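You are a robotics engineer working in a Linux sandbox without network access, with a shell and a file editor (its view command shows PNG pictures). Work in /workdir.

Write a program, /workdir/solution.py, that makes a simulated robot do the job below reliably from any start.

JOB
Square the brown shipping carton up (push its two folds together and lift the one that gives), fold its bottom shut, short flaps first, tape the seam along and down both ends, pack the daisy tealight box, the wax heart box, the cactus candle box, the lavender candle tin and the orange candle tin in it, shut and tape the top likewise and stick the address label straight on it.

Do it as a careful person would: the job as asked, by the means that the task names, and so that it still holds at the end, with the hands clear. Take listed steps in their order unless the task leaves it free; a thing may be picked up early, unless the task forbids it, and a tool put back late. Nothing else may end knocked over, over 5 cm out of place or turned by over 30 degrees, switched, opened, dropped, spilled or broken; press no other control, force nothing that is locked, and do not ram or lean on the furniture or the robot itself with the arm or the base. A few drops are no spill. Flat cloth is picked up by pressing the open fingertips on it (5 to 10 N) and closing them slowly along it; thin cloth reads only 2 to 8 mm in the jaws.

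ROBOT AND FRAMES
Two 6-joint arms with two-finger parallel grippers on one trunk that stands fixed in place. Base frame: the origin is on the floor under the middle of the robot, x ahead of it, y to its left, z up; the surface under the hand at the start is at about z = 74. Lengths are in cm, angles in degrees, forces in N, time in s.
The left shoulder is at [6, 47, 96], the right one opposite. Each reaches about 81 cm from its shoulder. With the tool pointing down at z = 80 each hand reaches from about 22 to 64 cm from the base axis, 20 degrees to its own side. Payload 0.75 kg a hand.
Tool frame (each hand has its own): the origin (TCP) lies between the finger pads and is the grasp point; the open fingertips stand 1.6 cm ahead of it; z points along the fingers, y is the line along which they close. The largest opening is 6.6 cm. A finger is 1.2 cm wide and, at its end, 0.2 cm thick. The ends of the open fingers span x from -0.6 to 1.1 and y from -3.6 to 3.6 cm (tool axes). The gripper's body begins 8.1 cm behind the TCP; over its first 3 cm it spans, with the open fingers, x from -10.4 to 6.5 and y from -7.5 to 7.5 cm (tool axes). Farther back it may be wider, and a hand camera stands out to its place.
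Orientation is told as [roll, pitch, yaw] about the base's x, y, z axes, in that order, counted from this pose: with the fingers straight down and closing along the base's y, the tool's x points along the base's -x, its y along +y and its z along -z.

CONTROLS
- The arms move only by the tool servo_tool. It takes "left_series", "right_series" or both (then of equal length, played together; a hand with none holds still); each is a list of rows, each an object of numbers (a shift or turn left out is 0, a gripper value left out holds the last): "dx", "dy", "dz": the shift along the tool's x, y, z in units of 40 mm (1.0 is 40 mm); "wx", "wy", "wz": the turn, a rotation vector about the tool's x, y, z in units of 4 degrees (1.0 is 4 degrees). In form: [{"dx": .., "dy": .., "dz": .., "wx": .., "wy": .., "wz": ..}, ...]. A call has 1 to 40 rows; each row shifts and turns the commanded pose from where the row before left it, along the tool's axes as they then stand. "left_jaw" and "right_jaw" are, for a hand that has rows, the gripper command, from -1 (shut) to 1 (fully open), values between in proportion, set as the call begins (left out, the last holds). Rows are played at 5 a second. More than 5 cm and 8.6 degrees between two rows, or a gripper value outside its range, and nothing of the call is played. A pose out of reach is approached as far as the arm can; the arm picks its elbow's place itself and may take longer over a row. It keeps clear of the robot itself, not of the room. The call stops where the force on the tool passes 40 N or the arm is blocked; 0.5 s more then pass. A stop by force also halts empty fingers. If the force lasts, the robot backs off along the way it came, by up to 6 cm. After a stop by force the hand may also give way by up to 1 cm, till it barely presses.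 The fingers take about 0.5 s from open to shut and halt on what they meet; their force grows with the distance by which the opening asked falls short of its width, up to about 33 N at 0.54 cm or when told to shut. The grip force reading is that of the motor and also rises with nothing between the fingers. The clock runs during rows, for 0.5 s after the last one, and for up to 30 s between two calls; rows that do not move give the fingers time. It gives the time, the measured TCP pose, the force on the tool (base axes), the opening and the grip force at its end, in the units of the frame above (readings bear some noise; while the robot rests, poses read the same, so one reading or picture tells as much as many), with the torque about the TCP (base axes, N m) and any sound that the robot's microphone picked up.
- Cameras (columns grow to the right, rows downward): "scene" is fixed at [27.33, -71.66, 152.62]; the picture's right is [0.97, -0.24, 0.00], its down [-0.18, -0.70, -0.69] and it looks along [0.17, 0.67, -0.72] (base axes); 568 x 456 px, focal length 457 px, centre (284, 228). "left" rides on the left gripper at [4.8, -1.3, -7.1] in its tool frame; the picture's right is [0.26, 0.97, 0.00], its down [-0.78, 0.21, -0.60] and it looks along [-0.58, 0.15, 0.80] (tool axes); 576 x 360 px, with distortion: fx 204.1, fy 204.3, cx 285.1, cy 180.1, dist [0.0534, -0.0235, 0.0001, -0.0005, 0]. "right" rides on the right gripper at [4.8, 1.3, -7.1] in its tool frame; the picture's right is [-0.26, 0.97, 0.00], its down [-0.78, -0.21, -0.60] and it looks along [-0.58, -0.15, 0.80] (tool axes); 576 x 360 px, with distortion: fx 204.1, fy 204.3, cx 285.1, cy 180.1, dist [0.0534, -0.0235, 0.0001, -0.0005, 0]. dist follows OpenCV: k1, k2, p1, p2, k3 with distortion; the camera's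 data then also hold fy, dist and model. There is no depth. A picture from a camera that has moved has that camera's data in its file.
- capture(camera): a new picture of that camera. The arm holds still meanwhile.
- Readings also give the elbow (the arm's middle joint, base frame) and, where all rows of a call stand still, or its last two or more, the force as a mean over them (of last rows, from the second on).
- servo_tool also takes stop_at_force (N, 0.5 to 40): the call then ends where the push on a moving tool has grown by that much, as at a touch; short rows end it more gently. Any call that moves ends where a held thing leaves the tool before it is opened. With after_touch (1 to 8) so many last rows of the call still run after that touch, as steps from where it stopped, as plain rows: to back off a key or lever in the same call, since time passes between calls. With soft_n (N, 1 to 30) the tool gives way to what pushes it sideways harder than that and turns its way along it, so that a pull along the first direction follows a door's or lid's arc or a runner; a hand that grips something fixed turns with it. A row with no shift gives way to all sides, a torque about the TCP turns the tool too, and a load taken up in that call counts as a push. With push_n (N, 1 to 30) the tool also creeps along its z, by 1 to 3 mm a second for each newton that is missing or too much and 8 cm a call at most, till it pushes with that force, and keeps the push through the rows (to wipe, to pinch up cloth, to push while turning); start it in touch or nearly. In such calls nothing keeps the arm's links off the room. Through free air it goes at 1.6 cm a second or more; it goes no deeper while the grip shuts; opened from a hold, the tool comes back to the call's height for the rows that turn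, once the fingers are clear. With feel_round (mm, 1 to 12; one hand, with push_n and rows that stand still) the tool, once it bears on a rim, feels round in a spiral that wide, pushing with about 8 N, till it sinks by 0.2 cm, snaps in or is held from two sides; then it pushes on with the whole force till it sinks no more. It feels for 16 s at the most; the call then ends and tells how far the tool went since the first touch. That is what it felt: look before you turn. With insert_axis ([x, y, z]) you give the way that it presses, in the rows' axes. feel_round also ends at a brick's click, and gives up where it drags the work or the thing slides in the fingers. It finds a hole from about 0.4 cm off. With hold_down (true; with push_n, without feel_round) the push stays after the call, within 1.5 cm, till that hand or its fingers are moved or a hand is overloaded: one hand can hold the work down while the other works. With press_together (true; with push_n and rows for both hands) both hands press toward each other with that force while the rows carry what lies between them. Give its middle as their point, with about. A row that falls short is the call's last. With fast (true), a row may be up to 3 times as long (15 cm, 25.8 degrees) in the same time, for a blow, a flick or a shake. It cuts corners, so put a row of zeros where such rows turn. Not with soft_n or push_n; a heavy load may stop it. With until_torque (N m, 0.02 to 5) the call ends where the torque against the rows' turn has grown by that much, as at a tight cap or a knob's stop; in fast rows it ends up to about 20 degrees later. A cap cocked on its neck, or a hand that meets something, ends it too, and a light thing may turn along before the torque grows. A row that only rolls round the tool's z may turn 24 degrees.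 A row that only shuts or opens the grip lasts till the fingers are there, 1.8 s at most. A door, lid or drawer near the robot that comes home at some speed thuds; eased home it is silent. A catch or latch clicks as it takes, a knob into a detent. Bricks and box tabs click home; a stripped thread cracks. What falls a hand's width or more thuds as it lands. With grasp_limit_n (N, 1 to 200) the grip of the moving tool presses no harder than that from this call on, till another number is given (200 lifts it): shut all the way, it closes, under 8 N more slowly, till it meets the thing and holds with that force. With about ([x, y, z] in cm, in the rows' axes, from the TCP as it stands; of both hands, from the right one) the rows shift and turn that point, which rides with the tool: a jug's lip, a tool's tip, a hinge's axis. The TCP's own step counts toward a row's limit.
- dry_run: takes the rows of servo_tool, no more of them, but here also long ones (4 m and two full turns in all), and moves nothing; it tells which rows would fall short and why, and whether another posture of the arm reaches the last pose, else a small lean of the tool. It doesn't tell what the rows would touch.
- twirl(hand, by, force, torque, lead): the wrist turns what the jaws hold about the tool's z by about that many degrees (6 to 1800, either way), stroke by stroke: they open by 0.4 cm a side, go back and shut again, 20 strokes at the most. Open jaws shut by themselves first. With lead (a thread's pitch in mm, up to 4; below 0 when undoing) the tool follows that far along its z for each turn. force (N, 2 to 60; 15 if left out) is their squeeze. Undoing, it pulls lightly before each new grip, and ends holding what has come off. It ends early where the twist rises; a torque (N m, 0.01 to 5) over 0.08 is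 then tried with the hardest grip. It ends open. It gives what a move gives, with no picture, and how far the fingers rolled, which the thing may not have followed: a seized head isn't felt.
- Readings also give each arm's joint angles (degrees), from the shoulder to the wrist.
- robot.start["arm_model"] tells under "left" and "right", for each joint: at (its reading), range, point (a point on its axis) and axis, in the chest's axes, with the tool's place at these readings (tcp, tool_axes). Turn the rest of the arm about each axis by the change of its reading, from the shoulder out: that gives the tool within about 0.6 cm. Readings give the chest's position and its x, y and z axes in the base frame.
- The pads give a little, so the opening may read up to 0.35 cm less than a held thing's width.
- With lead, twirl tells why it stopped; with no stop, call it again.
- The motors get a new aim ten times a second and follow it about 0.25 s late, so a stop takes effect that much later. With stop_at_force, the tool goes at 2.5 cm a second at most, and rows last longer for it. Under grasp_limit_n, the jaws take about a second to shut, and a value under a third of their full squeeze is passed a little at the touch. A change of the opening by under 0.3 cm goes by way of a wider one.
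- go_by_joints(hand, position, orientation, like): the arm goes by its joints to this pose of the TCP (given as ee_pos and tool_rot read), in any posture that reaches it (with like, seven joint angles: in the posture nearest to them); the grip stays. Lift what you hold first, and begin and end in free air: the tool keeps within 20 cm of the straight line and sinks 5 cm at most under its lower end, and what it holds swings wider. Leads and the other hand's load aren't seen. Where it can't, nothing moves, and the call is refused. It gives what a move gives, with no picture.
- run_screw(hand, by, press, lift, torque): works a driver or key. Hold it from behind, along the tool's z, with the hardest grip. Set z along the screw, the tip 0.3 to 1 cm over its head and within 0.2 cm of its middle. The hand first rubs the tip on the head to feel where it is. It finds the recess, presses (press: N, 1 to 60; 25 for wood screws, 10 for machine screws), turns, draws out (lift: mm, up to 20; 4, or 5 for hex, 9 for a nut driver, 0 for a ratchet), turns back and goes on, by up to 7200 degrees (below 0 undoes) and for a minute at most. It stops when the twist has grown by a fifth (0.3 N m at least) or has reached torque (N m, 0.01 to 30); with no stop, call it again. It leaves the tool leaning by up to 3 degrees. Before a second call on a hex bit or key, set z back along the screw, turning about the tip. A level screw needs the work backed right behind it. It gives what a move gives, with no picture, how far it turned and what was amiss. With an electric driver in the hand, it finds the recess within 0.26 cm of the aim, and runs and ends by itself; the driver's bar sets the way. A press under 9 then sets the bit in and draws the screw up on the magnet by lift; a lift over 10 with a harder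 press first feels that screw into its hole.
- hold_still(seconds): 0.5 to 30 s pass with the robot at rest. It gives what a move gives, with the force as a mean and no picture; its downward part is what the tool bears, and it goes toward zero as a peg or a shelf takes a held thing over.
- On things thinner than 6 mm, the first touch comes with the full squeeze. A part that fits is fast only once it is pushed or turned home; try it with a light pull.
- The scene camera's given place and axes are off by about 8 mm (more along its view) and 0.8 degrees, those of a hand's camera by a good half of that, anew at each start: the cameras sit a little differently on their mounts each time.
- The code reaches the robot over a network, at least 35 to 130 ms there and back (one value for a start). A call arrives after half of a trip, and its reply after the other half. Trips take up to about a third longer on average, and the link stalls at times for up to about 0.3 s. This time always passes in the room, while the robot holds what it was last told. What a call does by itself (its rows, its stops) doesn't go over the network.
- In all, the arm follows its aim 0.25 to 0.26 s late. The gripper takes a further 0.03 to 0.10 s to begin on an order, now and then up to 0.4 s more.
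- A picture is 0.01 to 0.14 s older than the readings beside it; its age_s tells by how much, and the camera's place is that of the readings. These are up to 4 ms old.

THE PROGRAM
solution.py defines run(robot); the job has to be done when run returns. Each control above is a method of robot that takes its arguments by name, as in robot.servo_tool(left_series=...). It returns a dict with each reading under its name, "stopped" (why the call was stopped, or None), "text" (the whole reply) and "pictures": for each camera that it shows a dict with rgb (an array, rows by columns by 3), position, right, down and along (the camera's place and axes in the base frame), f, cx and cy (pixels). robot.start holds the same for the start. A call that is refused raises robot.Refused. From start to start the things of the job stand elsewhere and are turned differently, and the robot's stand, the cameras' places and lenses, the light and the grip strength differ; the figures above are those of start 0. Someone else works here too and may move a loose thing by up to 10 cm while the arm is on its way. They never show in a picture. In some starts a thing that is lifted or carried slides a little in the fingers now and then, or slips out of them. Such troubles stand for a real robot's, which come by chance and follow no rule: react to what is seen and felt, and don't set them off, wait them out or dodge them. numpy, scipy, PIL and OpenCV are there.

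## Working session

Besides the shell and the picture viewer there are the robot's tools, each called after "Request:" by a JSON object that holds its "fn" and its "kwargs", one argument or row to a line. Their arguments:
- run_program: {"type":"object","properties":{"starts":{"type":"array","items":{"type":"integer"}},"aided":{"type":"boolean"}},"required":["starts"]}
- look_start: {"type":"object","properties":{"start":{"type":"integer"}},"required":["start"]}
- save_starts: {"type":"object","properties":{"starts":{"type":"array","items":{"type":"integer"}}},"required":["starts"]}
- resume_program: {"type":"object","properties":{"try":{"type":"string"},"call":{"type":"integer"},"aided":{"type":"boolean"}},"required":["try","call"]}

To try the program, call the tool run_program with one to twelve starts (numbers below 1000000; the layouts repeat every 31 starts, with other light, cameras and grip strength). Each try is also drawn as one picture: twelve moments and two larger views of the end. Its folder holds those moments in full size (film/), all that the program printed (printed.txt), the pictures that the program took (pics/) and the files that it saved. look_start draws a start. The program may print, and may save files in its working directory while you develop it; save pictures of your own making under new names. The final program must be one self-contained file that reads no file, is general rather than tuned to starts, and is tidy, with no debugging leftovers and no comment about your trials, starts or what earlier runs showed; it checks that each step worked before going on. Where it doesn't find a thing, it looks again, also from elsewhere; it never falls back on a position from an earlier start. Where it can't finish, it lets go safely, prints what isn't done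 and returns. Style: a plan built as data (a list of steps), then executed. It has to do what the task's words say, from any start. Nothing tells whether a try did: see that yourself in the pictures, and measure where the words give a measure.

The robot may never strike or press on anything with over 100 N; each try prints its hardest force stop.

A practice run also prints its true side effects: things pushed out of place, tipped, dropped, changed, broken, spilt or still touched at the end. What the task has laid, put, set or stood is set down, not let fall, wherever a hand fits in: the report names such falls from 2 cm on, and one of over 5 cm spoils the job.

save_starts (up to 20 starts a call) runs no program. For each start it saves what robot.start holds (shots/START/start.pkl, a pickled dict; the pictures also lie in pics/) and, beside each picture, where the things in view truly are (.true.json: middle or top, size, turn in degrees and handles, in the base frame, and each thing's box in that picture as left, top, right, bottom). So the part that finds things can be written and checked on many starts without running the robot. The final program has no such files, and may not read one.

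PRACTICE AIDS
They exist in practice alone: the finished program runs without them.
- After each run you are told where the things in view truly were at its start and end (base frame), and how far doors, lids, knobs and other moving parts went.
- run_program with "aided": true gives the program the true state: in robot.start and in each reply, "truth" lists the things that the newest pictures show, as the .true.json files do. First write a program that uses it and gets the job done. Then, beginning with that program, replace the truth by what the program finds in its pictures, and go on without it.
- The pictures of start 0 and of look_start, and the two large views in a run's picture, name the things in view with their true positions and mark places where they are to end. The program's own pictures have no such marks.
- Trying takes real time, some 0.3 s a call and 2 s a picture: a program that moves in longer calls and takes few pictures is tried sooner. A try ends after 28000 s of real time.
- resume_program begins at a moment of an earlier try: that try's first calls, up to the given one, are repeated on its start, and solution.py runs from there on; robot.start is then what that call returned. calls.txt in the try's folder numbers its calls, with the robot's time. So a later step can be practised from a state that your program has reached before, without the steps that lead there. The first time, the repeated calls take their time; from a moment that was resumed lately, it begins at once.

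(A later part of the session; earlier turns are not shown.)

```bash
cd /workdir && cat src/c_motion.py src/d_things.py
```

```text
# ---------------------------------------------------------------------------------------------------------------------
# Moving
# ---------------------------------------------------------------------------------------------------------------------

ROWS_PER_SECOND, ROWS_PER_CALL = 5, 40
AMPLE = 1.5  # a gap beyond which more room is of no further use
ATTITUDES = np.array([turn(Z, heading) @ turn(Y, lean) @ turn(Z, roll - heading) @ POINTING_DOWN
                      for lean in range(0, 91, 6)
                      for heading in np.linspace(0, 360, max(1, int(40 * sin(lean))), endpoint=False)
                      for roll in range(0, 360, 15)])


@dataclass
class Press:
    """A waypoint at which the tool is to exert a force and a moment."""
    pose: Pose
    force: np.ndarray = field(default_factory=lambda: np.zeros(3))
    moment: np.ndarray = field(default_factory=lambda: np.zeros(3))


def gap_to(obstacles, centres, radii):
    """The least gap, as far as it matters, between balls and obstacles, for each set of centres."""
    gap = np.full(centres.shape[:-1], 12.0)
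    low, high = centres.reshape(-1, 3).min(0), centres.reshape(-1, 3).max(0)
    for block in obstacles:
        extent = np.abs(block.pose.R) @ block.half + 9
        if (block.pose.p + extent > low).all() and (block.pose.p - extent < high).all():
            gap = np.minimum(gap, block.distance(centres))
    return (gap - radii).min(-1)


def touching(point, normal, axes, opening=0.0):
    """The tool's place, or a stack of places, at which the foremost corner of its fingertips meets a surface."""
    proud = 0.6 * np.abs(axes[..., 0] @ normal) + (opening / 2 + 0.2) * np.abs(axes[..., 1] @ normal)
    return point + proud[..., None] * normal - axes @ vec(0.25, 0, FINGERTIP)


def touch(point, normal, axes, force=0.0):
    """The waypoint at which the fingertips push square on a surface."""
    return Press(Pose(touching(point, normal, axes), axes), -force * normal)


def astride(line, normal, leans=range(-75, 76, 5)):
    """The attitudes that put both fingertips on a line in a surface."""
    return np.array([turn(line, lean) @ axes_along(-normal, side * line) for side in SIDES for lean in leans])


@dataclass
class Stage:
    """A moment of a stroke: the tool poses that would serve, what is in the way, and a cost for each pose."""
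    places: np.ndarray
    attitudes: np.ndarray
    obstacles: list
    cost: np.ndarray = 0.0


def choose_attitudes(arm, stages, opening):
    """One attitude for each stage, with room for the hand, easy postures and little turning; and the least ease."""
    balls = arm.hand_balls(opening)
    balls[:, 3] -= np.clip(1.5 + 0.2 * balls[:, 2], 0, 2) + (balls[:, 2] > 0)
    trail = []
    for stage in stages:
        q, stretch = arm.solve(stage.places, stage.attitudes)
        ease = np.minimum(arm.comfort(q, stretch), AMPLE)
        near = np.flatnonzero(ease > ease.max() - 3)
        q, cost = q[near], np.broadcast_to(stage.cost, len(ease))[near]
        ease = np.minimum(ease[near], gap_to(stage.obstacles, *arm.hull(q, balls)))
        cost = cost + (AMPLE - ease) * (1 + AMPLE - ease) + np.abs(q[:, [3, 5]]).sum(1) / 2000
        kept = np.flatnonzero(cost < cost.min() + 6)
        kept = kept[np.argsort(cost[kept])[:1200]]
        q, ease, cost, attitudes, before = q[kept], ease[kept], cost[kept], stage.attitudes[near[kept]], None
        if trail:
            last_q, _, last_cost, last_attitudes, _ = trail[-1]
            total = (last_cost + 5 * cdist(attitudes.reshape(-1, 9), last_attitudes.reshape(-1, 9), "sqeuclidean")
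                     + np.maximum(cdist(q, last_q, "chebyshev") - 50, 0) / 4)
            before, cost = total.argmin(1), cost + total.min(1)
        trail.append((q, ease, cost, attitudes, before))
    index, chosen, least = np.argmin(trail[-1][2]), [], AMPLE
    for _, ease, _, attitudes, before in reversed(trail):
        chosen.insert(0, attitudes[index])
        least = min(least, ease[index])
        index = None if before is None else before[index]
    return chosen, least


def attitude_at(value, keys, attitudes):
    """The attitude at a value between rising keys."""
    mark = np.interp(value, keys, np.arange(len(keys)))
    return Pose(R=attitudes[int(mark)]).toward(Pose(R=attitudes[int(np.ceil(mark))]), mark % 1).R


class Body:
    """Both arms and the link to the robot."""

    def __init__(self, robot):
        self.robot = robot
        self.reading = robot.start
        self.heard = ""
        self.left, self.right = self.arms = Arm("left"), Arm("right")
        for arm in self.arms:
            arm.q = self.joints(arm)
            droop = arm.q[[1, 2, 4]].sum() - 180
            arm.command = Pose(arm.pose_at(arm.q - droop * vec(0, 0.78, 0.22, 0, 0, 0)).p, POINTING_DOWN)

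    def other(self, arm):
        return self.left if arm is self.right else self.right

    def joints(self, arm):
        return np.delete(self.reading[f"{arm.name}_joint angles"], 2) + arm.zero_error

    def tool(self, arm):
        """Where the tool truly is."""
        return arm.pose_at(self.joints(arm))

    def width(self, arm):
        return self.reading[f"{arm.name}_grip_width"]

    def play(self, tracks, jaws=None, **options):
        """Send each arm along its track, a list of (joint angles, give) with one entry a row."""
        commands = {}
        for arm, track in tracks.items():
            commands[arm] = [arm.command]
            for q, give in track:
                arm.rubbing = np.clip(arm.rubbing + (q - arm.q) / 0.25, -1, 1)
                arm.q, arm.give = q, give
                commands[arm].append(arm.command_for(q + give))
            arm.command = commands[arm][-1]
        steps = {arm: [a.inverse() @ b for a, b in zip(poses, poses[1:])] for arm, poses in commands.items()}
        rows = {arm: [] for arm in tracks}
        for together in zip(*steps.values()):
            parts = 1 + int(max(max(np.linalg.norm(s.p) / 4.9, angle_between(s.R, np.eye(3)) / 8.4) for s in together))
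            for arm, step in zip(steps, together):
                poses = [Pose().toward(step, part / parts) for part in range(parts + 1)]
                for a, b in zip(poses, poses[1:]):
                    row = np.r_[a.local(b.p), to_rotvec(a.R.T @ b.R)] / 4
                    rows[arm].append(dict(zip(("dx", "dy", "dz", "wx", "wy", "wz"), row.tolist())))
        for arm, opening in (jaws or {}).items():
            arm.opening = opening
            options[f"{arm.name}_jaw"] = float(np.clip(2 * opening / WIDE - 1, -1, 1))
        self.heard = ""
        for begin in range(0, max(map(len, rows.values())), ROWS_PER_CALL):
            series = {f"{arm.name}_series": row[begin:begin + ROWS_PER_CALL] for arm, row in rows.items()}
            self.reading = self.robot.servo_tool(**series, **options)
            text = self.reading["text"]
            self.heard += " ".join(line for line in text.split("\n") if line.startswith("heard"))
            if self.reading["stopped"] or "out of reach" in text:
                missed = max(np.linalg.norm(self.lag(arm)) for arm in tracks)
                for arm in tracks:
                    arm.q, arm.give = self.joints(arm), np.zeros(6)
                    arm.rubbing = np.divide(*arm.softness(arm.q)) * bool(self.reading["stopped"])
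                    arm.command = arm.command_for(arm.q)
                if self.reading["stopped"] or missed > 1.5:
                    raise Trouble(f"a move ended early: {self.reading['stopped'] or 'out of reach'}")
                return

    def anchor(self, arm, drift=0.3):
        """Take the arm, which must hang free, to be meant where it is.

        Of the way by which it has missed its aim, a share is put down to drift of the command, the rest to friction.
        """
        q = self.joints(arm)
        arm.rubbing = np.clip(arm.rubbing + (1 - drift) * (arm.q + arm.give - q) / arm.softness(q)[1], -1.4, 1.4)
        arm.q, arm.give = q, np.zeros(6)
        arm.command = arm.command_for(q)

    def stroke(self, paths, speed=5.0, turn_rate=30.0, dwell=0.0, **options):
        """Move tools in step along straight lines through waypoints, each a Pose or a Press, and dwell at the last."""
        tracks = {arm: [(arm.q, arm.give)] for arm in paths}
        for waypoints in zip(*paths.values()):
            goals = [goal if isinstance(goal, Press) else Press(goal) for goal in waypoints]
            starts = [arm.pose_at(tracks[arm][-1][0]) for arm in paths]
            seconds = max(max(np.linalg.norm(goal.pose.p - start.p) / speed,
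                              angle_between(goal.pose.R, start.R) / turn_rate) for goal, start in zip(goals, starts))
            ends = [arm.give_for(arm.joints_for(goal.pose, tracks[arm][-1][0]), goal.force, goal.moment)
                    for arm, goal in zip(paths, goals)]
            seconds = max(seconds, *(np.abs(end - tracks[arm][-1][1]).max() / 3 for arm, end in zip(paths, ends)))
            shares = np.linspace(0, 1, 2 + int(seconds * ROWS_PER_SECOND))[1:]
            for arm, start, goal, end in zip(paths, starts, goals, ends):
                give = tracks[arm][-1][1]
                for share in shares:
                    q = arm.joints_for(start.toward(goal.pose, share), tracks[arm][-1][0])
                    tracks[arm].append((q, give + share * (end - give)))
        rest = round(dwell * ROWS_PER_SECOND)
        self.play({arm: track[1:] + track[-1:] * rest for arm, track in tracks.items()}, **options)

    def move(self, arm, *waypoints, **options):
        self.stroke({arm: waypoints}, **options)

    def together(self, *moments, **options):
        """Move both tools through moments, each a waypoint for either arm."""
        self.stroke({arm: [moment[arm] for moment in moments] for arm in self.arms}, **options)

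    def settle(self, arm, pose, tolerance=0.2, **options):
        """Move to a pose in free air, and make up for what the soft joints leave over."""
        for _ in range(3):
            self.move(arm, pose, **options)
            self.anchor(arm, 0.8)
            if np.linalg.norm(arm.pose.p - pose.p) < tolerance:
                break

    def lag(self, arm):
        """How far the tool is from where it is meant to be."""
        return self.tool(arm).p - arm.pose.p

    def wait(self, seconds):
        self.reading = self.robot.hold_still(seconds=seconds)

    def set_jaws(self, arm, opening, seconds=0.4, **options):
        self.play({arm: [(arm.q, arm.give)] * round(seconds * ROWS_PER_SECOND)}, {arm: opening}, **options)

    def clearance(self, arm, q, obstacles, opening):
        """The least gap around the arm and its load, the other arm included, for a stack of joint angles."""
        other = self.other(arm)
        centres, radii = arm.hull(q, np.r_[arm.hand_balls(opening), arm.load])
        (theirs,), their_radii = other.hull(other.q[None], np.r_[other.hand_balls(other.opening), other.load])
        apart = (cdist(centres.reshape(-1, 3), theirs) - their_radii).min(1).reshape(centres.shape[:2])
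        return np.minimum(gap_to(obstacles, centres, radii), (apart - radii).min(1))

    def ease(self, arm, places, attitudes, obstacles, opening):
        """For a stack of tool poses, the lesser of comfort and clearance, and the joint angles."""
        q, stretch = arm.solve(places, attitudes)
        ease = arm.comfort(q, stretch)
        usable = ease > 0
        if usable.any():
            ease[usable] = np.minimum(ease[usable], self.clearance(arm, q[usable], obstacles, opening))
        return ease, q

    def route(self, arm, goal, obstacles, opening, room=2.5):
        """Joint angles to pass on the way to goal, found by jiggling two via points until the way is clear."""
        weights = vec(1, 1, 0.8, 0.35, 0.35, 0.25)
        at_start, at_goal = self.clearance(arm, np.array([arm.q, goal]), obstacles, opening)

        def judge(vias):
            nodes = np.array([arm.q, *vias, goal])
            marks = np.r_[0, np.cumsum(np.linalg.norm(np.diff(nodes, axis=0) * weights, axis=1))]
            along = np.linspace(0, marks[-1], int(marks[-1] / 2) + 3)
            q = np.array([np.interp(along, marks, joint) for joint in nodes.T]).T
            needed = np.minimum(room, np.minimum(at_start + 0.15 * along, at_goal + 0.15 * along[::-1]) - 0.1)
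            lack = np.maximum(needed - self.clearance(arm, q, obstacles, opening), 0)
            return marks[-1] + 40 * lack.max() + 3 * lack.sum(), (lack - 0.6 * np.maximum(needed, 0.8)).max(), lack.max()

        chance = np.random.default_rng(0)
        straight = np.array([arm.q + (goal - arm.q) * share for share in (0.25, 0.75)])
        for raised in (0, 15, 30, 45):
            best = straight - raised * vec(0, 1, 0.3, 0, 0, 0)
            verdict = judge(best)
            for attempt in range(400):
                if verdict[2] == 0 and (attempt == 0 or attempt > 100):
                    break
                jiggle = chance.normal(size=(chance.choice([1, 2]), 6)) * chance.choice([2, 5, 12]) / weights ** 0.7
                vias = np.clip(best + jiggle * (chance.random((2, 1)) < 0.75),
                               (-60, -45, 38, -160, 12, -165), (100, 66, 165, 160, 110, 165))
                if (rival := judge(vias)) < verdict:
                    best, verdict = vias, rival
            if verdict[1] <= 0:
                return [*best, goal]
        raise Trouble(f"no clear way for the {arm.name} arm")

    def travel(self, arm, goal, obstacles, opening=None, speed=18.0):
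        """Go through free air to a pose or to joint angles."""
        goal = arm.joints_for(goal) if isinstance(goal, Pose) else goal
        nodes = [arm.q, *self.route(arm, goal, obstacles, arm.opening if opening is None else opening)]
        fine = np.concatenate([np.linspace(a, b, 30) for a, b in zip(nodes, nodes[1:])])
        _, wrist, tool = arm.links(fine)
        seconds = np.max([np.linalg.norm(np.diff(wrist + HAND * tool[..., 2], axis=0), axis=1) / speed,
                          angle_between(tool[1:], tool[:-1]) / 38, np.abs(np.diff(fine, axis=0)).max(1) / 60], 0)
        rows = np.r_[0, np.cumsum(seconds)] * ROWS_PER_SECOND
        pace = np.r_[0.35, 0.7, np.ones(int(rows[-1])), 0.75, 0.5, 0.3, 0.15]
        times = np.cumsum(pace) / pace.sum() * rows[-1]
        track = np.array([np.interp(times, rows, joint) for joint in fine.T]).T
        self.play({arm: [(q, np.zeros(6)) for q in track]}, None if opening is None else {arm: opening})
        self.anchor(arm, 0.2)


# ---------------------------------------------------------------------------------------------------------------------
# The things of the job
# ---------------------------------------------------------------------------------------------------------------------

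CARD, FLAP = 0.35, 8.5
HALF_LENGTH, HALF_WIDTH = 12.0, 8.5  # inside the carton
SHORT_HINGE, LONG_HINGE = 4.7, 5.05  # half the heights of the walls
END, TOP = HALF_LENGTH + CARD, LONG_HINGE + CARD / 2
STRAIGHT, CLOSED = (0, 0, 0, 0), (90, 90, 90, 90)
SET = 0.6  # creases spring back to this share of the farthest that they have been bent
TABLE_TOP = Block(Pose((0, 0, TABLE - 50)), (200, 200, 50))
PLATFORM = Block(Pose((0, 0, 70)), (20, 70, 13.3))


@dataclass(frozen=True)
class Tint:
    """A colour: its hues, and the saturations at which it begins, is full and ends.

    Like all paints, it gives for each pixel of a view how much of that pixel it covers.
    """
    hues: tuple
    faintest: float
    full: float
    deepest: float = 1.1

    def __call__(self, view):
        fits = (((view.hue - self.hues[0]) % 360 < self.hues[1] - self.hues[0])
                & (view.saturation < self.deepest) & (view.value > 0.2))
        return fits * np.clip((view.saturation - self.faintest) / (self.full - self.faintest), 0, 1)


@dataclass(frozen=True)
class Filled:
    """A paint together with the print and labels that it surrounds."""
    paint: object

    def __call__(self, view):
        share = np.float32(self.paint(view))
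        patches = np.uint8(cv2.GaussianBlur(share, (0, 0), 0.8) > 0.55)
        groups = cv2.connectedComponents(cv2.dilate(patches, np.ones((9, 9))))[1][patches > 0]
        pixels = np.int32(np.argwhere(patches)[:, ::-1])
        for group in np.flatnonzero(np.bincount(groups) > 20):
            cv2.fillConvexPoly(share, cv2.convexHull(pixels[groups == group]), 1)
        return share


def slate(view):
    return view.bluish * np.clip((0.7 - view.value) / 0.3, 0, 1) * (view.saturation < 0.3)


def paper(view):
    share = np.clip((view.value - 0.45) / 0.4, 0, 1) * np.clip((0.3 - view.saturation) / 0.2, 0, 1)
    return cv2.morphologyEx(share, cv2.MORPH_CLOSE, np.ones((5, 5)))


CARD_BROWN = Tint((28.5, 42), 0.12, 0.31, 0.58)
TAPE_BROWN = Tint((18, 40), 0.52, 0.62)
GUN_RED = Tint((-14, 14), 0.19, 0.5)


def cuboid(length, width, height, middle=(0, 0, 0)):
    return [Block(Pose(middle), (length / 2, width / 2, height / 2))]


def drum(radius, height, middle=(0, 0, 0)):
    half = (radius * cos(7), radius * sin(15), height / 2)
    return [Block(level(*middle, yaw), half) for yaw in range(0, 180, 30)]


@dataclass(eq=False)
class Thing:
    """A rigid thing: its painted parts and its bulk in its own frame, the yaws it may have, and where it is."""
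    name: str
    parts: list
    bulk: list
    height: float
    yaws: range
    pose: Pose = None

    def blocks(self):
        return placed(self.bulk, self.pose) if self.pose else []


def box(name, size, paint):
    yaws = range(0, 90 if size[0] == size[1] else 180, 15)
    return Thing(name, [(cuboid(*size), Filled(paint))], cuboid(*size), size[2] / 2, yaws)


def tin(name, paint):
    return Thing(name, [(drum(2.5, 3.8), Filled(paint))], drum(2.7, 3.8), 1.9, range(1))


def goods():
    return [box("daisy tealight box", (9, 4.6, 2.4), Tint((43, 66), 0.12, 0.33)),
            box("wax heart box", (7.5, 5, 2.6), Tint((-48, -14), 0.08, 0.22)),
            box("cactus candle box", (5.2, 5.2, 4), Tint((95, 150), 0.09, 0.26)),
            tin("lavender candle tin", Tint((248, 290), 0.1, 0.27)),
            tin("orange candle tin", Tint((15, 38), 0.47, 0.55))]


def tape_gun():
    """Lying, with x along the handle toward the head and the origin in the middle of the handle."""
    parts = [(cuboid(12.5, 1.8, 3.1, (0.6, 0, 0.2)), GUN_RED), (drum(3.55, 0.2, (13.05, 2.7, 2.75)), GUN_RED)]
    bulk = cuboid(14, 2.2, 4, (1, 0, 0)) + cuboid(11, 11, 5.8, (13.2, 2.55, 0)) + cuboid(8, 5, 5.8, (21, -2.2, 0))
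    return Thing("tape gun", parts, bulk, 2.9, range(-60, 61, 6))


def label_feeder():
    """With the origin in the middle of the label, whose end at -x stands free."""
    body = cuboid(10.7, 11.8, 7.4, (3, 0, -3.8))
    parts = [(body, Filled(slate)), (cuboid(11.4, 7.6, 0.02), paper)]
    return Thing("label feeder", parts, body + cuboid(11.4, 7.6, 0.1), 7.5, range(-60, 61, 10))


@dataclass(eq=False)
class Carton:
    """The carton. Its x runs along the long walls, and its z along the tube toward the end that is being worked on.

    Flaps are listed in the order of their walls: +x, -x, +y, -y. Their angles count inward from straight.
    """
    pose: Pose
    skew: float = 0.0
    upper: tuple = STRAIGHT
    lower: tuple = STRAIGHT
    taped: bool = False

    @property
    def standing(self):
        return self.pose.R[2, 2] > 0.5

    @property
    def flat(self):
        return self.skew > 80

    def wall(self, index):
        """The frame of a wall, with x outward and z along the tube."""
        side = SIDES[index % 2]
        if index < 2:
            inner = level(side * HALF_LENGTH, 0, 0, 90 - 90 * side - self.skew)
        else:
            inner = level(side * HALF_WIDTH * sin(self.skew), side * HALF_WIDTH * cos(self.skew), 0, 90 * side)
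        return self.pose @ Pose(inner(CARD / 2, 0, 0), inner.R)

    def flap(self, index, end=1):
        """The frame of a flap, at the middle of its crease, with x outward and z toward its free edge."""
        hinge = Pose((0, 0, end * (SHORT_HINGE if index < 2 else LONG_HINGE)), turn(X, 90 - 90 * end))
        return self.wall(index) @ hinge @ Pose(R=turn(Y, -(self.upper if end > 0 else self.lower)[index]))

    def blocks(self):
        widths, heights = (8.5, 8.5, 12, 12), (SHORT_HINGE, SHORT_HINGE, LONG_HINGE, LONG_HINGE)
        walls = [Block(self.wall(i), (CARD / 2, widths[i], heights[i])) for i in range(4)]
        return walls + [Block(self.flap(i, end) @ Pose((0, 0, FLAP / 2)), (CARD / 2, widths[i] - CARD, FLAP / 2))
                        for end in SIDES for i in range(4)]

    def at(self, pose, **changes):
        return replace(self, pose=pose, **changes)

    def released(self):
        """The same carton once no hand holds its long flaps down."""
        return self if self.taped else replace(self, upper=(*self.upper[:2], *np.minimum(self.upper[2:], SET * 90)))

    def bottom(self):
        return min(panel.pose.p[2] - np.abs(panel.pose.R[2]) @ panel.half for panel in self.blocks())

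    def resting(self, gap=0.0):
        """The same carton raised or lowered so that it is a gap above the table."""
        return self.at(self.pose.shifted((TABLE + gap - self.bottom()) * Z))
```

```bash
cd /workdir && cat src/g_carton.py
```

```text
# ---------------------------------------------------------------------------------------------------------------------
# Handling the carton
# ---------------------------------------------------------------------------------------------------------------------

WORKING_PLACE, PACKING_PLACE = (-17, 129), (-21, 105)  # y and yaw
OVERFOLD = 131


class Squaring:
    """How the hands open the lying carton.

    A flat carton only buckles open if the fold that stays down is stopped at its very bottom. So the shut left hand
    stands on the table a little way off that fold, and the open right hand pushes the carton up to it by the other.
    """

    def __init__(self, job, carton, clutter):
        self.left, self.right, self.carton = job.left, job.right, carton
        corner = carton.pose(HALF_WIDTH * sin(carton.skew) - HALF_LENGTH + 1, 0, 0)
        self.ground = level(*corner[:2], TABLE, carton.pose.yaw)
        self.along, self.first = self.ground.R[:, 0], 90 - carton.skew
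        self.keys, self.attitudes, self.ease = (min(self.first, 89), 90, 110, OVERFOLD), {}, AMPLE
        slanted = [axes_along(-sin(lean) * self.along - cos(lean) * Z, side * self.along)
                   for lean in range(24, 46, 3) for side in SIDES]
        upright = astride(self.ground.R[:, 1], Z, (0,))
        for arm, options, opening in ((job.left, np.array(slanted), SHUT), (job.right, upright, WIDE)):
            stages = [Stage(self.place(arm, folds[arm], options), options, clutter + shape.blocks())
                      for shape, folds in map(self.opened, self.keys)]
            self.attitudes[arm], ease = choose_attitudes(arm, stages, opening)
            self.ease = min(self.ease, ease + 0.9 * (arm is job.left))
        for poses in (self.hands(self.first, -2), self.hands(OVERFOLD, 1.6)):
            self.ease = min(self.ease, *(arm.comfort(*arm.solve(pose.p, pose.R)) for arm, pose in poses.items()))

    def opened(self, angle):
        """The carton opened to an angle, and the places at its folds where the hands bear on it."""
        base = self.ground @ Pose(R=turn(Y, -max(angle - 90, 0)))
        middle = vec(HALF_LENGTH - HALF_WIDTH * cos(angle), 0, CARD + HALF_WIDTH * sin(angle))
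        folds = {self.left: base(2 * HALF_LENGTH, 0, 0),
                 self.right: base(2 * HALF_WIDTH * vec(-cos(angle), 0, sin(angle))) - 0.5 * Z}
        return self.carton.at(base @ Pose(middle, turn(X, -90)), skew=90 - angle), folds

    def place(self, arm, fold, axes):
        return np.where(Z, touching(fold, Z, axes), touching(fold, -arm.sign * self.along, axes))

    def hands(self, angle, squeeze, lift=0.0, slack=0.0):
        """The tools' poses: the right one squeezing toward the left one, and that one standing off by some slack."""
        folds = self.opened(angle)[1]
        folds[self.right] += squeeze * unit(folds[self.left] - folds[self.right])
        folds[self.left] += slack * self.along
        axes = {arm: attitude_at(angle, self.keys, self.attitudes[arm]) for arm in folds}
        return {arm: Pose(self.place(arm, folds[arm] + lift * Z, axes[arm]), axes[arm]) for arm in folds}

    def pressing(self, angle, force, squeeze=0.0):
        """The left arm is braced only where it is soft, at its waist."""
        poses = self.hands(angle, squeeze)
        sideways = unit(np.cross(Z, poses[self.left].p - self.left.shoulder))
        return {self.left: Press(poses[self.left], -force * (self.along @ sideways) * sideways - 4 * Z),
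                self.right: Press(poses[self.right], force * self.along)}


def room_for_squaring(carton):
    """The space that the flat carton takes, and the left hand at its fold."""
    middle = level(*carton.pose.p, carton.pose.yaw)
    return [Block(middle, (22.3, 14.3, 9)), Block(middle @ Pose((21, 0, 0)), (6, 3.5, 9))]


def squaring_place(job):
    """The flat carton at the nearest place where both hands can work its folds, with few goods in the way."""
    carton, best = job.carton, (np.inf, job.carton)
    fixed = job.obstacles(carton, TABLE_TOP, *job.goods)
    moves = lattice((0, -3, -6, -9), (-6, -3, 0, 3, 6, 9, 12), (-16, -8, 0, 8, 16, 24))
    efforts = np.linalg.norm(moves * (1, 1, 0.3), axis=1) / 10 + 0.6 * moves.any(1)
    for move, effort in zip(moves[efforts.argsort()], np.sort(efforts)):
        shifted = carton.at(nudged(carton.pose, move))
        effort += 0.7 * sum(gap_to(room_for_squaring(shifted), marks_on(good.blocks()), 0) < 0 for good in job.goods)
        effort += max(job.edge + 10 - shifted.pose.p[0], 0) + 9 * move.any() * (gap_to(fixed, marks_on(shifted.blocks()), 1) < 0)
        if effort < best[0]:
            effort += 4 * max(0.55 - Squaring(job, shifted, fixed + [TABLE_TOP]).ease, 0)
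            best = min(best, (effort, shifted), key=lambda option: option[0])
    log('   squaring place', round(best[0], 1), (best[1].pose.p - carton.pose.p)[:2], round(best[1].pose.yaw - carton.pose.yaw))
    return best[1]


def slide_flat_carton(job):
    """If the flat carton lies awkwardly, draw it over the table with the fingertips of both hands."""
    body = job.body
    for _ in range(3):
        job.survey_carton()
        if not job.carton.flat:
            return
        way = [level(*carton.pose.p[:2], TABLE + 1, carton.pose.yaw) for carton in (job.carton, squaring_place(job))]
        if np.allclose(way[0](X), way[1](X)):
            return
        paths = {}
        for arm, along in ((job.left, 16), (job.right, -7)):
            options = ATTITUDES[ATTITUDES[:, 2, 2] < -0.4]
            spots = [pose(along, 0, 0) for pose in way]
            stages = [Stage(touching(spot, Z, options), options, job.obstacles(), options[:, 2, 2]) for spot in spots]
            (first, last), e = choose_attitudes(arm, stages, SHUT)
            log('   slide', round(e, 1))
            body.travel(arm, touch(spots[0] + 3 * Z, Z, first).pose, job.obstacles(), SHUT)
            drawn = touch(spots[1], Z, last, 7)
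            paths[arm] = [touch(spots[0], Z, first), touch(spots[0], Z, first, 7),
                          Press(drawn.pose, drawn.force + 3 * unit(spots[1] - spots[0] + 1e-6)), drawn.pose,
                          drawn.pose.shifted(4 * Z)]
        job.confirm_carton()
        body.stroke(paths, speed=3)
        job.carton = job.carton.at(way[1] @ way[0].inverse() @ job.carton.pose)
        dbg(job, 'slid')
    job.survey_carton()


def square_up(job):
    """Push the two folds together and lift the right one; then fold on past square, so that the creases take a set."""
    if job.carton.standing or abs(job.carton.skew) < 35:
        return
    body, work = job.body, Squaring(job, job.carton, job.obstacles(job.carton))
    first, hands = work.first, work.hands
    log('   ease', round(work.ease, 2))
    for arm, opening in ((job.left, 0), (job.right, WIDE)):
        body.travel(arm, hands(first, -2, 5)[arm], job.obstacles(), opening)
    job.confirm_carton()
    body.together(hands(first, -2), work.pressing(first, 0, -2))
    if job.carton.flat:
        job.carton = work.opened(36)[0]
        body.together(*(work.pressing(angle, 13) for angle in (first, first + 10)), speed=2, dwell=2.4)
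        body.together(*(work.pressing(angle, 9) for angle in (first + 18, 28, 36)), speed=2)
        dbg(job, 'popped', False)
        if (body.lag(job.left) - body.lag(job.right)) @ work.along > 1.2:
            raise Trouble("the carton has stayed flat")
        first = 40
    body.together(*(hands(angle, 1.6) for angle in np.linspace(first, OVERFOLD, 22)), dwell=8)
    dbg(job, 'over')
    body.together(*(hands(angle, 1) for angle in np.linspace(OVERFOLD, 90, 10)), hands(84, -1, 0.5, 1), hands(84, -2, 5, 2))
    job.carton = work.opened(84)[0]
    job.survey_carton()
    if abs(job.carton.skew) > 35:
        raise Trouble("the carton has not stayed open")


def place_for(job, y, yaw):
    """A pose for the carton within reach of both hands, far enough from the table's edge."""
    farther = max(job.edge - 31, 0)
    return level(40 + farther, y, TABLE, yaw - 0.7 * farther)


def way_of(carton, goal, roll, hold, clutter):
    """The carton, squared, at the key moments of being lifted, rolled about its x, carried and set down at a goal."""
    start = replace(carton, skew=0.0).resting()
    swing = wrap(goal.yaw - start.pose.yaw)
    end = start.at(Pose(goal.p, turn(Z, swing) @ start.pose.R @ turn(X, roll))).resting()
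    aloft = []
    for share in np.linspace(0, 1, 3 + abs(roll) // 18):
        advance = min(share * (1 + abs(roll) // 180), 1)
        spot = start.pose(hold) + advance * (end.pose(hold) - start.pose(hold))
        axes = turn(Z, swing * advance) @ start.pose.R @ turn(X, roll * share)
        for gap in (2.5, 4.5, 6.5, 9) if roll else (0.3,):
            key = start.at(Pose(spot - axes @ hold, axes)).resting(gap)
            if gap_to(clutter, marks_on(key.blocks()), 0) > 1:
                break
        aloft.append(key)
    heights = vec(*(key.pose(hold)[2] for key in aloft))
    arch = np.minimum(np.maximum.accumulate(heights), np.maximum.accumulate(heights[::-1])[::-1])
    return [start, *(key.at(key.pose.shifted(rise * Z)) for key, rise in zip(aloft, arch - heights)), end]


def carry(job, goal, rolls=(0,), hold=vec(0, 0, 1.5), slants=(0, 20, -20), force=6.0):
    """Carry the carton between the hands to a goal, rolling it on the way by the handiest of the given angles.

    The open right hand steers one end wall with both fingertips; the shut left one is the pivot at the other.
    """
    body, left, right = job.body, job.left, job.right
    clutter = job.obstacles(job.carton)
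    standoff = 1.8 + 3 * abs(sin(job.carton.skew))

    def plan(arm, way, options, opening):
        stages = []
        for key, gap in zip((way[0], *way), (standoff, *np.zeros(len(way)))):
            attitudes = options(key.pose.R)
            places = touching(key.pose(hold - arm.sign * (END + gap) * X), -arm.sign * key.pose.R[:, 0], attitudes)
            stages.append(Stage(places, attitudes, clutter + key.blocks()))
        (ready, *attitudes), ease = choose_attitudes(arm, stages, opening)
        return Pose(touching(way[0].pose(hold - arm.sign * (END + standoff) * X), -arm.sign * way[0].pose.R[:, 0], ready),
                    ready), attitudes, ease

    plans = []
    for way in (way_of(job.carton, goal, roll, hold, clutter) for roll in rolls):
        for line in turn(X, slants)[..., 1]:
            plans.append((way, *plan(right, way, lambda axes: astride(axes @ line, -axes[:, 0]), WIDE)))
    way, right_ready, steering, _ = max(plans, key=lambda option: min(round(option[3], 1), 1.1))
    left_ready, pivoting, e = plan(left, way, lambda axes: ATTITUDES[ATTITUDES[..., 2] @ axes[:, 0] < -0.5], SHUT)
    log('   carry', goal.p[:2], [round(float(p[3]), 1) for p in plans], round(e, 1))

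    def hands(index, push, gap=0.0):
        pose = way[index].pose
        return {arm: touch(pose(hold - arm.sign * (END + gap) * X), -arm.sign * pose.R[:, 0], attitudes[index], push)
                for arm, attitudes in ((left, pivoting), (right, steering))}

    body.travel(right, right_ready, job.obstacles(), WIDE)
    body.travel(left, left_ready, job.obstacles(), SHUT)
    job.confirm_carton()
    body.together(hands(0, 0), hands(0, force), speed=2.5)
    dbg(job, 'held')
    body.together(*(hands(index, force) for index in range(1, len(way))), speed=7)
    job.carton = way[-1]
    dbg(job, 'down')
    body.together(hands(-1, 0), hands(-1, 0, 2.5), speed=2.5)
    if job.carton.pose.R[2, 2] < 0:
        job.carton = Carton(job.carton.pose @ Pose(R=turn(X, 180)), 0.0, STRAIGHT, CLOSED)


def bring_to(job, place):
    """See that the carton stands square at its place, and push it there if it does not."""
    goal = place_for(job, *place)
    for attempt in range(4):
        job.survey_carton()
        if (np.linalg.norm((job.carton.pose.p - goal.p)[:2]) < 1.3 and abs(job.carton.pose.yaw - goal.yaw) < 3
                and abs(job.carton.skew) < 7 + 4 * attempt):
            return
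        carry(job, goal, force=6.0 if job.goods[0].pose else 10.0)
    raise Trouble("the carton does not stay in its place")


def stand_bottom_up(job):
    if not job.carton.standing:
        carry(job, place_for(job, *WORKING_PLACE), (90,), vec(0, 0, 0), (0, -20, 20, -40, 40))
    bring_to(job, WORKING_PLACE)


def turn_upright(job):
    if job.carton.lower != CLOSED:
        carry(job, place_for(job, *PACKING_PLACE), (180, -180), vec(0, 0, -1.5))
    bring_to(job, WORKING_PLACE)


class FlapPair:
    """Two opposite flaps, pushed by both hands at once so that the light carton stays where it is."""

    def __init__(self, job, hands, course, along=0.0):
        """hands: for each arm, (flap, opening). course: the flaps' angles with the distances from the crease."""
        self.job, self.hands, self.along = job, hands, along
        self.angles, self.radii = np.array(course, float).T
        self.way = np.sign(self.angles[-1] - self.angles[0])
        self.attitudes, self.ease = {}, AMPLE
        for arm, (flap, opening) in hands.items():
            between = [Block(Pose(job.carton.pose(0, 0, z), job.carton.wall(flap).R), (half, 22, 22))
                       for z, half in ((30, 0), (36, 0.8))]
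            stages = []
            for angle in self.angles:
                point, normal = self.spot(flap, angle)
                crease = job.carton.wall(flap).R[:, 1]
                options = ATTITUDES if opening == SHUT else astride(crease, Z, range(-90, 91, 5))
                obstacles = job.obstacles(job.carton) + self.carton_at(angle).blocks() + between
                grazing = np.maximum(options[..., 2] @ normal + sin(24 if self.way > 0 else 8), 0)
                stages.append(Stage(touching(point, normal, options), options, obstacles, 40 * grazing))
            self.attitudes[arm], ease = choose_attitudes(arm, stages, opening)
            self.ease = min(self.ease, ease)

    def carton_at(self, angle):
        moved = [flap for flap, _ in self.hands.values()]
        carton = self.job.carton
        return replace(carton, upper=tuple(angle if i in moved else carton.upper[i] for i in range(4)))

    def spot(self, flap, angle):
        """Where a hand pushes on a flap, and the normal there. A flap that hangs outward is raised by its edge."""
        frame = self.carton_at(angle).flap(flap)
        if self.way > 0 > angle:
            frame = frame @ Pose((0, 0, FLAP), turn(Y, angle)) @ Pose((0, 0, -FLAP))
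        radius = np.interp(self.way * angle, self.way * self.angles, self.radii)
        point = frame(self.way * CARD / 2, 0, radius) + self.along * self.job.carton.pose.R[:, 0]
        return point, self.way * frame.R[:, 0]

    def waypoint(self, arm, angle, force=0.0, gap=0.0):
        point, normal = self.spot(self.hands[arm][0], angle)
        axes = attitude_at(self.way * angle, self.way * self.angles, self.attitudes[arm])
        return touch(point + gap * normal, normal, axes, force)

    def reached(self, arm):
        """The angle to which a hand has pushed its flap."""
        hinge = self.carton_at(0).flap(self.hands[arm][0])
        x, _, z = hinge.local(self.job.body.tool(arm)(lattice((-0.35, 0.85), (0,), (FINGERTIP,)))).T
        return self.way * (self.way * atan2(-x, z) + atan2(CARD / 2, np.hypot(x, z))).max()

    def approach(self, gap=2.5):
        for arm, (_, opening) in self.hands.items():
            self.job.body.travel(arm, self.waypoint(arm, self.angles[0], gap=gap).pose, self.job.obstacles(), opening)
        self.job.confirm_carton()

    def push(self, angles, force=0.0, **options):
        paths = {arm: [self.waypoint(arm, angle, force) for angle in angles] for arm in self.hands}
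        self.job.body.stroke(paths, **options)


def fold_short_flaps(job, deepest):
    """Fold the short flaps well into the carton, so that they stay about level when they are let go."""
    body = job.body
    pair = FlapPair(job, {job.left: (0, WIDE), job.right: (1, WIDE)}, [(0, 7), (45, 6.5), (90, 5.5), (deepest, 3.8)])
    pair.approach()
    pair.push(np.linspace(0, deepest, 20))
    for force in (3, 6, 9):
        if short := [arm for arm in body.arms if pair.reached(arm) < deepest - 2]:
            body.stroke({arm: [pair.waypoint(arm, deepest, force)] for arm in short})
    body.wait(7)
    reached = [pair.reached(arm) for arm in body.arms]
    dbg(job, f'short over {pair.ease:.1f} {np.round(reached)}')
    pair.push(np.linspace(deepest, 65, 7))
    body.together({arm: arm.pose @ Pose((0, 0, -7)) for arm in body.arms})
    job.carton = replace(pair.carton_at(SET * deepest), skew=0.0)
    if min(reached) < 130:
        raise Trouble("a short flap has not gone far enough down")


def fold_long_flaps(job):
    """Fold the long flaps shut, and leave the left hand holding both down with a finger on either side of the seam."""
    bring_to(job, WORKING_PLACE)
    body, left, right, pose = job.body, job.left, job.right, job.carton.pose
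    first = min(*job.carton.upper[2:], -3)
    pair = FlapPair(job, {left: (3, SHUT), right: (2, WIDE)}, [(first, 6.5), (5, 7.3), (40, 7.3), (90, 6.3)], along=4)
    pair.approach()
    pair.push(np.linspace(first, 45, 12), force=3)
    for force in (6, 10, None):  # the flaps may have to ride up over the corners of the short ones
        angle = np.mean([pair.reached(arm) for arm in body.arms])
        dbg(job, f'long before {force}: {angle:.0f}', False)
        if angle > 33:
            break
        if force is None:
            raise Trouble("the long flaps jam on the short ones")
        pair.push([angle + 10], force, dwell=1.6)
    pair.push(np.linspace(50, 88, 7), force=2)
    pair.push([90], force=4)
    dbg(job, 'long shut')
    job.carton = replace(job.carton, upper=CLOSED)
    if max(body.lag(arm)[2] for arm in body.arms) > 1.2:
        raise Trouble("the long flaps do not lie flat")
    options = np.concatenate([astride(pose.R @ turn(Z, slant)[:, 1], Z) for slant in range(-40, 41, 10)])
    spot = pose(7.5, 0, TOP)
    ease, q = body.ease(left, touching(spot + 1.5 * Z, Z, options), options, job.obstacles(), WIDE)
    axes = options[(np.minimum(ease, 1) - np.abs(q - left.q).max(1) / 150).argmax()]
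    log('   straddle', round(pair.ease, 1), ease.max().round(1), angle_between(axes, left.pose.R).round())
    body.move(left, touch(pose(7, -2.5, TOP + 0.8), Z, axes), touch(pose(7.5, -1.4, TOP + 0.8), Z, axes), speed=3.5)
    body.set_jaws(left, WIDE)
    body.move(left, touch(spot + 0.6 * Z, Z, axes), touch(spot, Z, axes, 10), speed=2)
    body.move(right, right.pose @ Pose((0, 0, -7)))
    body.anchor(right)
    dbg(job, 'straddled')


def open_wide(job):
    """Bend the long top flaps outward, to make room for the hand."""
    course = [(angle, 6.2) for angle in (0, -30, -60, -90)]
    pair = FlapPair(job, {job.left: (3, SHUT), job.right: (2, SHUT)}, course, along=3)
    log('   splay', round(pair.ease, 1))
    pair.approach(1.8)
    pair.push(np.linspace(0, -90, 10), dwell=4)
    dbg(job, 'splayed')
    job.body.together({arm: arm.pose.shifted(9 * Z - 2 * arm.pose.R[:, 2]) for arm in job.body.arms})
    job.carton = pair.carton_at(-52)
    bring_to(job, PACKING_PLACE)
    if max(job.carton.upper[2:]) > -35:
        raise Trouble("the long flaps have sprung back up")
```

```bash
cd /workdir && cat src/i_goods.py
```

```text
# ---------------------------------------------------------------------------------------------------------------------
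# Packing and labelling
# ---------------------------------------------------------------------------------------------------------------------

FLOOR = 0.65  # the height of the carton's floor above the table
ANY_LEAN = (0, 10, -10, 20, -20, 30, 40)


@dataclass
class Berth:
    """A good's place in the carton, and how the hand gets there between the walls."""
    landing: tuple      # x and y at which it comes down past the goods that are in already
    resting: tuple      # x and y at which it is set down
    heading: float      # toward which the fingers lean, from the carton's x
    leans: tuple        # of the fingers: the first for setting it down, any of them for picking it up
    shove: bool = False  # whether it is then pushed on to the end wall


def hover_over(job, arm, thing, hover, opening):
    """Bring a hand to a pose near a thing, and measure the thing afresh from there."""
    job.body.travel(arm, hover, job.obstacles(), opening)
    views, expected = job.look(arm, scene=False), marks_on(thing.blocks())
    if not job.is_gone(thing, views):
        thing.pose = find_thing(job.screened(views, thing), thing, around(thing.pose.p, 3.6)) or thing.pose
        if cdist(marks_on(thing.blocks()), expected).min(1).max() < 1.6:
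            return
    raise Trouble(f"the {thing.name} has been moved")


def release(job, arm, *way_out, opening=WIDE):
    job.body.set_jaws(arm, opening, 0.6)
    del job.held[arm]
    arm.load = arm.load[:0]
    job.body.move(arm, *way_out, speed=8)
    job.body.anchor(arm)


def leaning(headings, lean):
    """Attitudes with level jaws and the fingers leaning toward the headings."""
    return turn(Z, headings) @ turn(Y, -lean) @ POINTING_DOWN


def grasp_place(good, middles, attitudes):
    return middles + good.height / 2 * Z - attitudes @ vec(0.45, 0, 0.6)


def grasp_headings(good, yaw):
    return yaw + np.arange(0, 360, max(good.yaws.stop, 15))


def grasp_ease(job, arm, good, middles, attitudes):
    """How easily a hand comes down on a good, for stacks of places of the good and attitudes of the hand."""
    places, obstacles = grasp_place(good, middles, attitudes), job.obstacles(good, TABLE_TOP)
    ease, q = job.body.ease(arm, places, attitudes, obstacles, WIDE)
    for height in (4.5, 9):
        fit = ease > 0
        ease[fit] = np.minimum(ease[fit], job.body.ease(arm, places[fit] + height * Z, attitudes[fit], obstacles, WIDE)[0])
    return np.minimum(ease, AMPLE) - np.abs(q[:, 5]) / 600


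def best_grasp(job, arm, good, leans):
    """The ease, lean and attitude of the best grasp on a good where it stands."""
    options = [(lean, axes) for lean in leans for axes in leaning(grasp_headings(good, good.pose.yaw), lean)]
    leans, attitudes = map(np.array, zip(*options))
    ease = grasp_ease(job, arm, good, good.pose.p, attitudes)
    best = (ease - np.abs(leans) / 80).argmax()
    return ease[best], leans[best], attitudes[best]


def pick_up(job, arm, good, leans):
    """Take a good off the table; returns the lean at which it is held."""
    body = job.body
    e, lean, axes = best_grasp(job, arm, good, leans)
    log('   grasp', arm.name, good.name[:6], good.pose.p[:2].round(), round(e, 1), lean)
    hover_over(job, arm, good, Pose(grasp_place(good, good.pose.p, axes) + 9 * Z, axes), WIDE)
    axes = min(leaning(grasp_headings(good, good.pose.yaw), lean), key=lambda option: angle_between(option, arm.pose.R))
    pose = Pose(grasp_place(good, good.pose.p, axes), axes)
    body.settle(arm, pose.shifted((good.height / 2 + 2) * Z), speed=8)
    job.confirm(good, arm)
    body.move(arm, pose, speed=2.5)
    dbg(job, ('good', good, arm, 'down', lean), False)
    if body.lag(arm)[2] > 0.8:
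        raise Trouble(f"a finger has come down on the {good.name}")
    body.set_jaws(arm, 0, 0.6)
    if body.width(arm) < 3.5:
        body.set_jaws(arm, WIDE)
        raise Trouble(f"the hand has missed the {good.name}")
    job.held[arm], job.homes[good], arm.opening = good, [pose.shifted(7 * Z), pose], body.width(arm)
    corners = pose.local(marks_on(good.blocks())[::5])
    arm.load = np.c_[corners, np.full(len(corners), 0.3)]
    body.move(arm, pose.shifted(7 * Z), speed=8)
    body.anchor(arm)
    return lean


def shift_good(job, arm, good, merit):
    """Move a good to the best of the free spots on the table; merit rates stacks of middles and yaws like an ease."""
    body = job.body
    job.rest(body.other(arm))
    lean = best_grasp(job, arm, good, ANY_LEAN)[1]
    spots = lattice(np.arange(job.edge + 5, 62, 1.5), np.arange(-8, 28, 1.5), (good.pose.p[2],))
    spots = spots[gap_to(job.obstacles(good, TABLE_TOP), spots[:, None], 0) > 3]
    middles, yaws = np.repeat(spots, 24, 0), np.tile(np.arange(0, 360, 15), len(spots))
    outline = marks_on(good.bulk)[::3] @ np.swapaxes(turn(Z, yaws), 1, 2)
    room = gap_to(job.obstacles(good, TABLE_TOP), middles[:, None] + outline, 0.5)
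    ease = np.minimum(room, grasp_ease(job, arm, good, middles, leaning(yaws, lean)))
    middles, yaws, ease = (values[ease >= min(ease.max(), 0.2)] for values in (middles, yaws, ease))
    worth = merit(middles, yaws)
    best = (np.minimum(ease, worth) + 0.1 * (ease + worth)).argmax()
    log('   spot', middles[best], yaws[best], ease[best].round(1), worth[best].round(1))
    axes = leaning(yaws[best], pick_up(job, arm, good, (lean,)))
    pose = Pose(grasp_place(good, middles[best], axes), axes)
    body.travel(arm, pose.shifted(6 * Z), job.obstacles(good))
    body.move(arm, pose.shifted(1.5 * Z), pose, speed=4)
    good.pose = level(*middles[best], yaws[best])
    release(job, arm, pose.shifted(9 * Z))


def hand_over(job, good, leans):
    """With the left hand, move a good to where the right hand can take it."""
    def taking(middles, yaws):
        return np.max([grasp_ease(job, job.right, good, middles, leaning(yaws + swing, max(leans)))
                       for swing in range(0, 360, max(good.yaws.stop, 45))], 0)

    job.rest(job.left)
    shift_good(job, job.left, good, taking)
    job.rest(job.left)


def make_room(job):
    """Move aside the goods that stand where the left hand will push the flat carton, or where the carton will stand."""
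    zones = [Block(place_for(job, *place), (END + 2, HALF_WIDTH + 2.5, 9)) for place in (WORKING_PLACE, PACKING_PLACE)]
    zones.append(Block(place_for(job, *PACKING_PLACE), (END + 7, HALF_WIDTH + 9, 9)))
    if job.carton.flat:
        zones += room_for_squaring(squaring_place(job))
    for good in sorted(job.goods, key=lambda good: -good.pose.p[1]):
        def aside(middles, yaws):
            outline = middles[:, None] + marks_on(good.bulk)[::3] @ np.swapaxes(turn(Z, yaws), 1, 2)
            room = np.minimum(gap_to(zones, outline, 0), gap_to(job.obstacles(good, TABLE_TOP), outline, 1.5))
            return np.minimum(room, AMPLE) - np.abs(middles[:, 1] - 20) / 20

        if gap_to(zones, marks_on(good.blocks()), 0) < 0:
            job.rest(job.left, job.right)
            ease, arm = max(((best_grasp(job, arm, good, ANY_LEAN)[0], arm) for arm in job.body.arms),
                            key=lambda option: min(option[0], 0.5))
            if ease > 0:
                shift_good(job, arm, good, aside)


def lower_in(job, good, berth, lean):
    """Lower the good in the right hand, which holds it at a lean, into the carton and set it down."""
    body, right, pose = job.body, job.right, job.carton.pose
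    axes = leaning(pose.yaw + berth.heading, berth.leans[0])
    middle = TABLE + FLOOR + good.height + 2.5 * sin(abs(lean - berth.leans[0]))

    def over(spot, height):
        return Pose(grasp_place(good, vec(*pose(*spot, 0)[:2], middle + height), axes), axes)

    entry = (0, 0.7 * berth.landing[1])
    body.travel(right, over(entry, 13), job.obstacles(good))
    job.confirm_carton()
    body.move(right, over(entry, 6.5), speed=8)
    body.settle(right, over(berth.landing, 4.8), 0.25)
    body.move(right, over(berth.landing, 3), over(berth.resting, 2.8), over(berth.resting, 0), speed=3)
    dbg(job, ('good', good, right, 'in', 0))
    release(job, right, over(berth.resting, 2.5), opening=min(body.width(right) + 1, WIDE))
    good.pose = None
    job.packed.append(good)


def shove_to_end(job, good, spot):
    """Push a flat box that lies across the carton up to the end wall, to leave the middle free.

    The fingers rise on the way, which takes weight off the box, so that it does not drag the carton along.
    """
    body, right, pose = job.body, job.right, job.carton.pose
    side, half_width = np.sign(spot[0]), good.bulk[0].half[1]
    inward, floor, begin = -side * pose.R[:, 0], TABLE + FLOOR - pose.p[2], abs(spot[0]) - half_width - 1.2
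    points = [pose(side * x, spot[1], floor + z)
              for x, z in ((begin, 4), (begin, 0.5), (HALF_LENGTH - 2 * half_width - 0.3, 1.8))]
    options = ATTITUDES[(angle_between(ATTITUDES, right.pose.R) < 50) & (ATTITUDES[..., 2] @ inward < 0.1)]
    cost = angle_between(options, right.pose.R) / 100
    stages = [Stage(touching(point, inward, options), options, job.obstacles(TABLE_TOP, job.carton)
                    + job.carton.blocks()[:8], cost) for point in points]
    attitudes, e = choose_attitudes(right, stages, SHUT)
    log('   shove', round(e, 1))
    above, behind, home = (touch(point, inward, axes) for point, axes in zip(points, attitudes))
    body.set_jaws(right, SHUT)
    body.settle(right, above.pose, 0.3)
    body.move(right, behind, home)
    dbg(job, ('good', good, right, 'shoved', 0), False)
    body.move(right, above)


def pack(job, index, berth):
    body, right, good = job.body, job.right, job.goods[index]
    job.rest(job.left)
    if best_grasp(job, right, good, berth.leans)[0] < 0.5:
        hand_over(job, good, berth.leans)
    lower_in(job, good, berth, pick_up(job, right, good, berth.leans))
    if berth.shove:
        shove_to_end(job, good, berth.resting)
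    pose = job.carton.pose
    axes = leaning(pose.yaw + berth.heading, berth.leans[0])
    body.move(right, *(Pose(pose(0, 0.5 * berth.landing[1], z), axes) for z in (5, 14)), speed=8)
    body.anchor(right)
    views = job.screened(job.survey_carton(), good)
    pose = job.carton.pose
    floor = pose(lattice(np.arange(-10, 10.1), np.arange(-6, 6.1), (TABLE + FLOOR + good.height - pose.p[2],)))
    seen = find_thing(views, good, floor)
    log('   packed at', seen and pose.local(seen.p))
    dbg(job, ('good', good, right, 'truly', 0), False)


def take_label(job):
    """Pinch the label's free end with the left hand and draw it off the feeder."""
    body, left, feeder = job.body, job.left, job.feeder
    job.rest(job.right)
    job.face(left, feeder.pose.p, 12)
    job.find(feeder, job.look(left))
    options = feeder.pose.R @ np.array([axes_along(vec(cos(pitch), 0, -sin(pitch)), Z) for pitch in (35, 27, 20)])
    axes = options[np.minimum(left.comfort(*left.solve(feeder.pose(-5, 0, 1), options)), 1.2).argmax()]

    def pinch(x, z):
        return fingertip_at(feeder.pose(x, 0, z), axes)

    body.travel(left, pinch(-7.5, 0.6), job.obstacles(), 3)
    body.settle(left, pinch(-6.7, 0.2))
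    body.move(left, pinch(-3.9, -0.1), speed=3)
    body.set_jaws(left, 0, 0.8)
    body.move(left, pinch(-5, 1), pinch(-7, 4), pinch(-9, 9), speed=3)
    body.anchor(left)
    left.load = np.array([(0, 0, 5, 4), (0, 0, 9, 4)])
    dbg(job, 'label up')


def stick_label(job):
    """Lay the label along the carton beside the seam, far end first, and press it on with the right hand."""
    body, left, right, pose = job.body, job.left, job.right, job.carton.pose
    along, aside, far_end, free_length = pose.R[:, 0], 4.1, -5.0, 9.5
    laying = axes_along(-along - 0.85 * Z, Z)
    pressing = min((axes_along(0.7 * along - Z, side * pose.R[:, 1]) for side in SIDES),
                   key=lambda axes: abs(right.solve(pose(0, aside, TOP), axes)[0][5]))

    def dab(x, height=0.0, force=0.0):
        return touch(pose(x, aside, TOP + height), Z, pressing, force)

    body.travel(left, fingertip_at(pose(far_end + 5.2, aside, TOP + 11), laying), job.obstacles())
    body.travel(right, dab(far_end - 7, 4).pose, job.obstacles(), 4.5)
    job.confirm_carton()
    dbg(job, 'label over', False)
    body.move(left, *(fingertip_at(pose(far_end + free_length * cos(angle), aside, TOP + free_length * sin(angle)), laying)
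                      for angle in (55, 40, 25, 12, 4)), speed=3)
    body.move(right, dab(far_end + 1.7, 2), dab(far_end + 1.7), dab(far_end + 1.7, force=8))
    dbg(job, 'label laid')
    body.set_jaws(left, 1)
    left.load = left.load[:0]
    body.move(left, left.pose.shifted(4 * along + 1.5 * Z), speed=2)
    body.move(left, left.pose.shifted(9 * along + 5 * Z))
    for last, x in itertools.pairwise(far_end + vec(1.7, 4.4, 7.1, 9.8)):
        body.move(right, dab(last, 1.5), dab(x, 1.5), dab(x), dab(x, force=8))
    body.move(right, dab(x, 6))
    for arm in body.arms:
        body.anchor(arm)
    dbg(job, 'label done')
```

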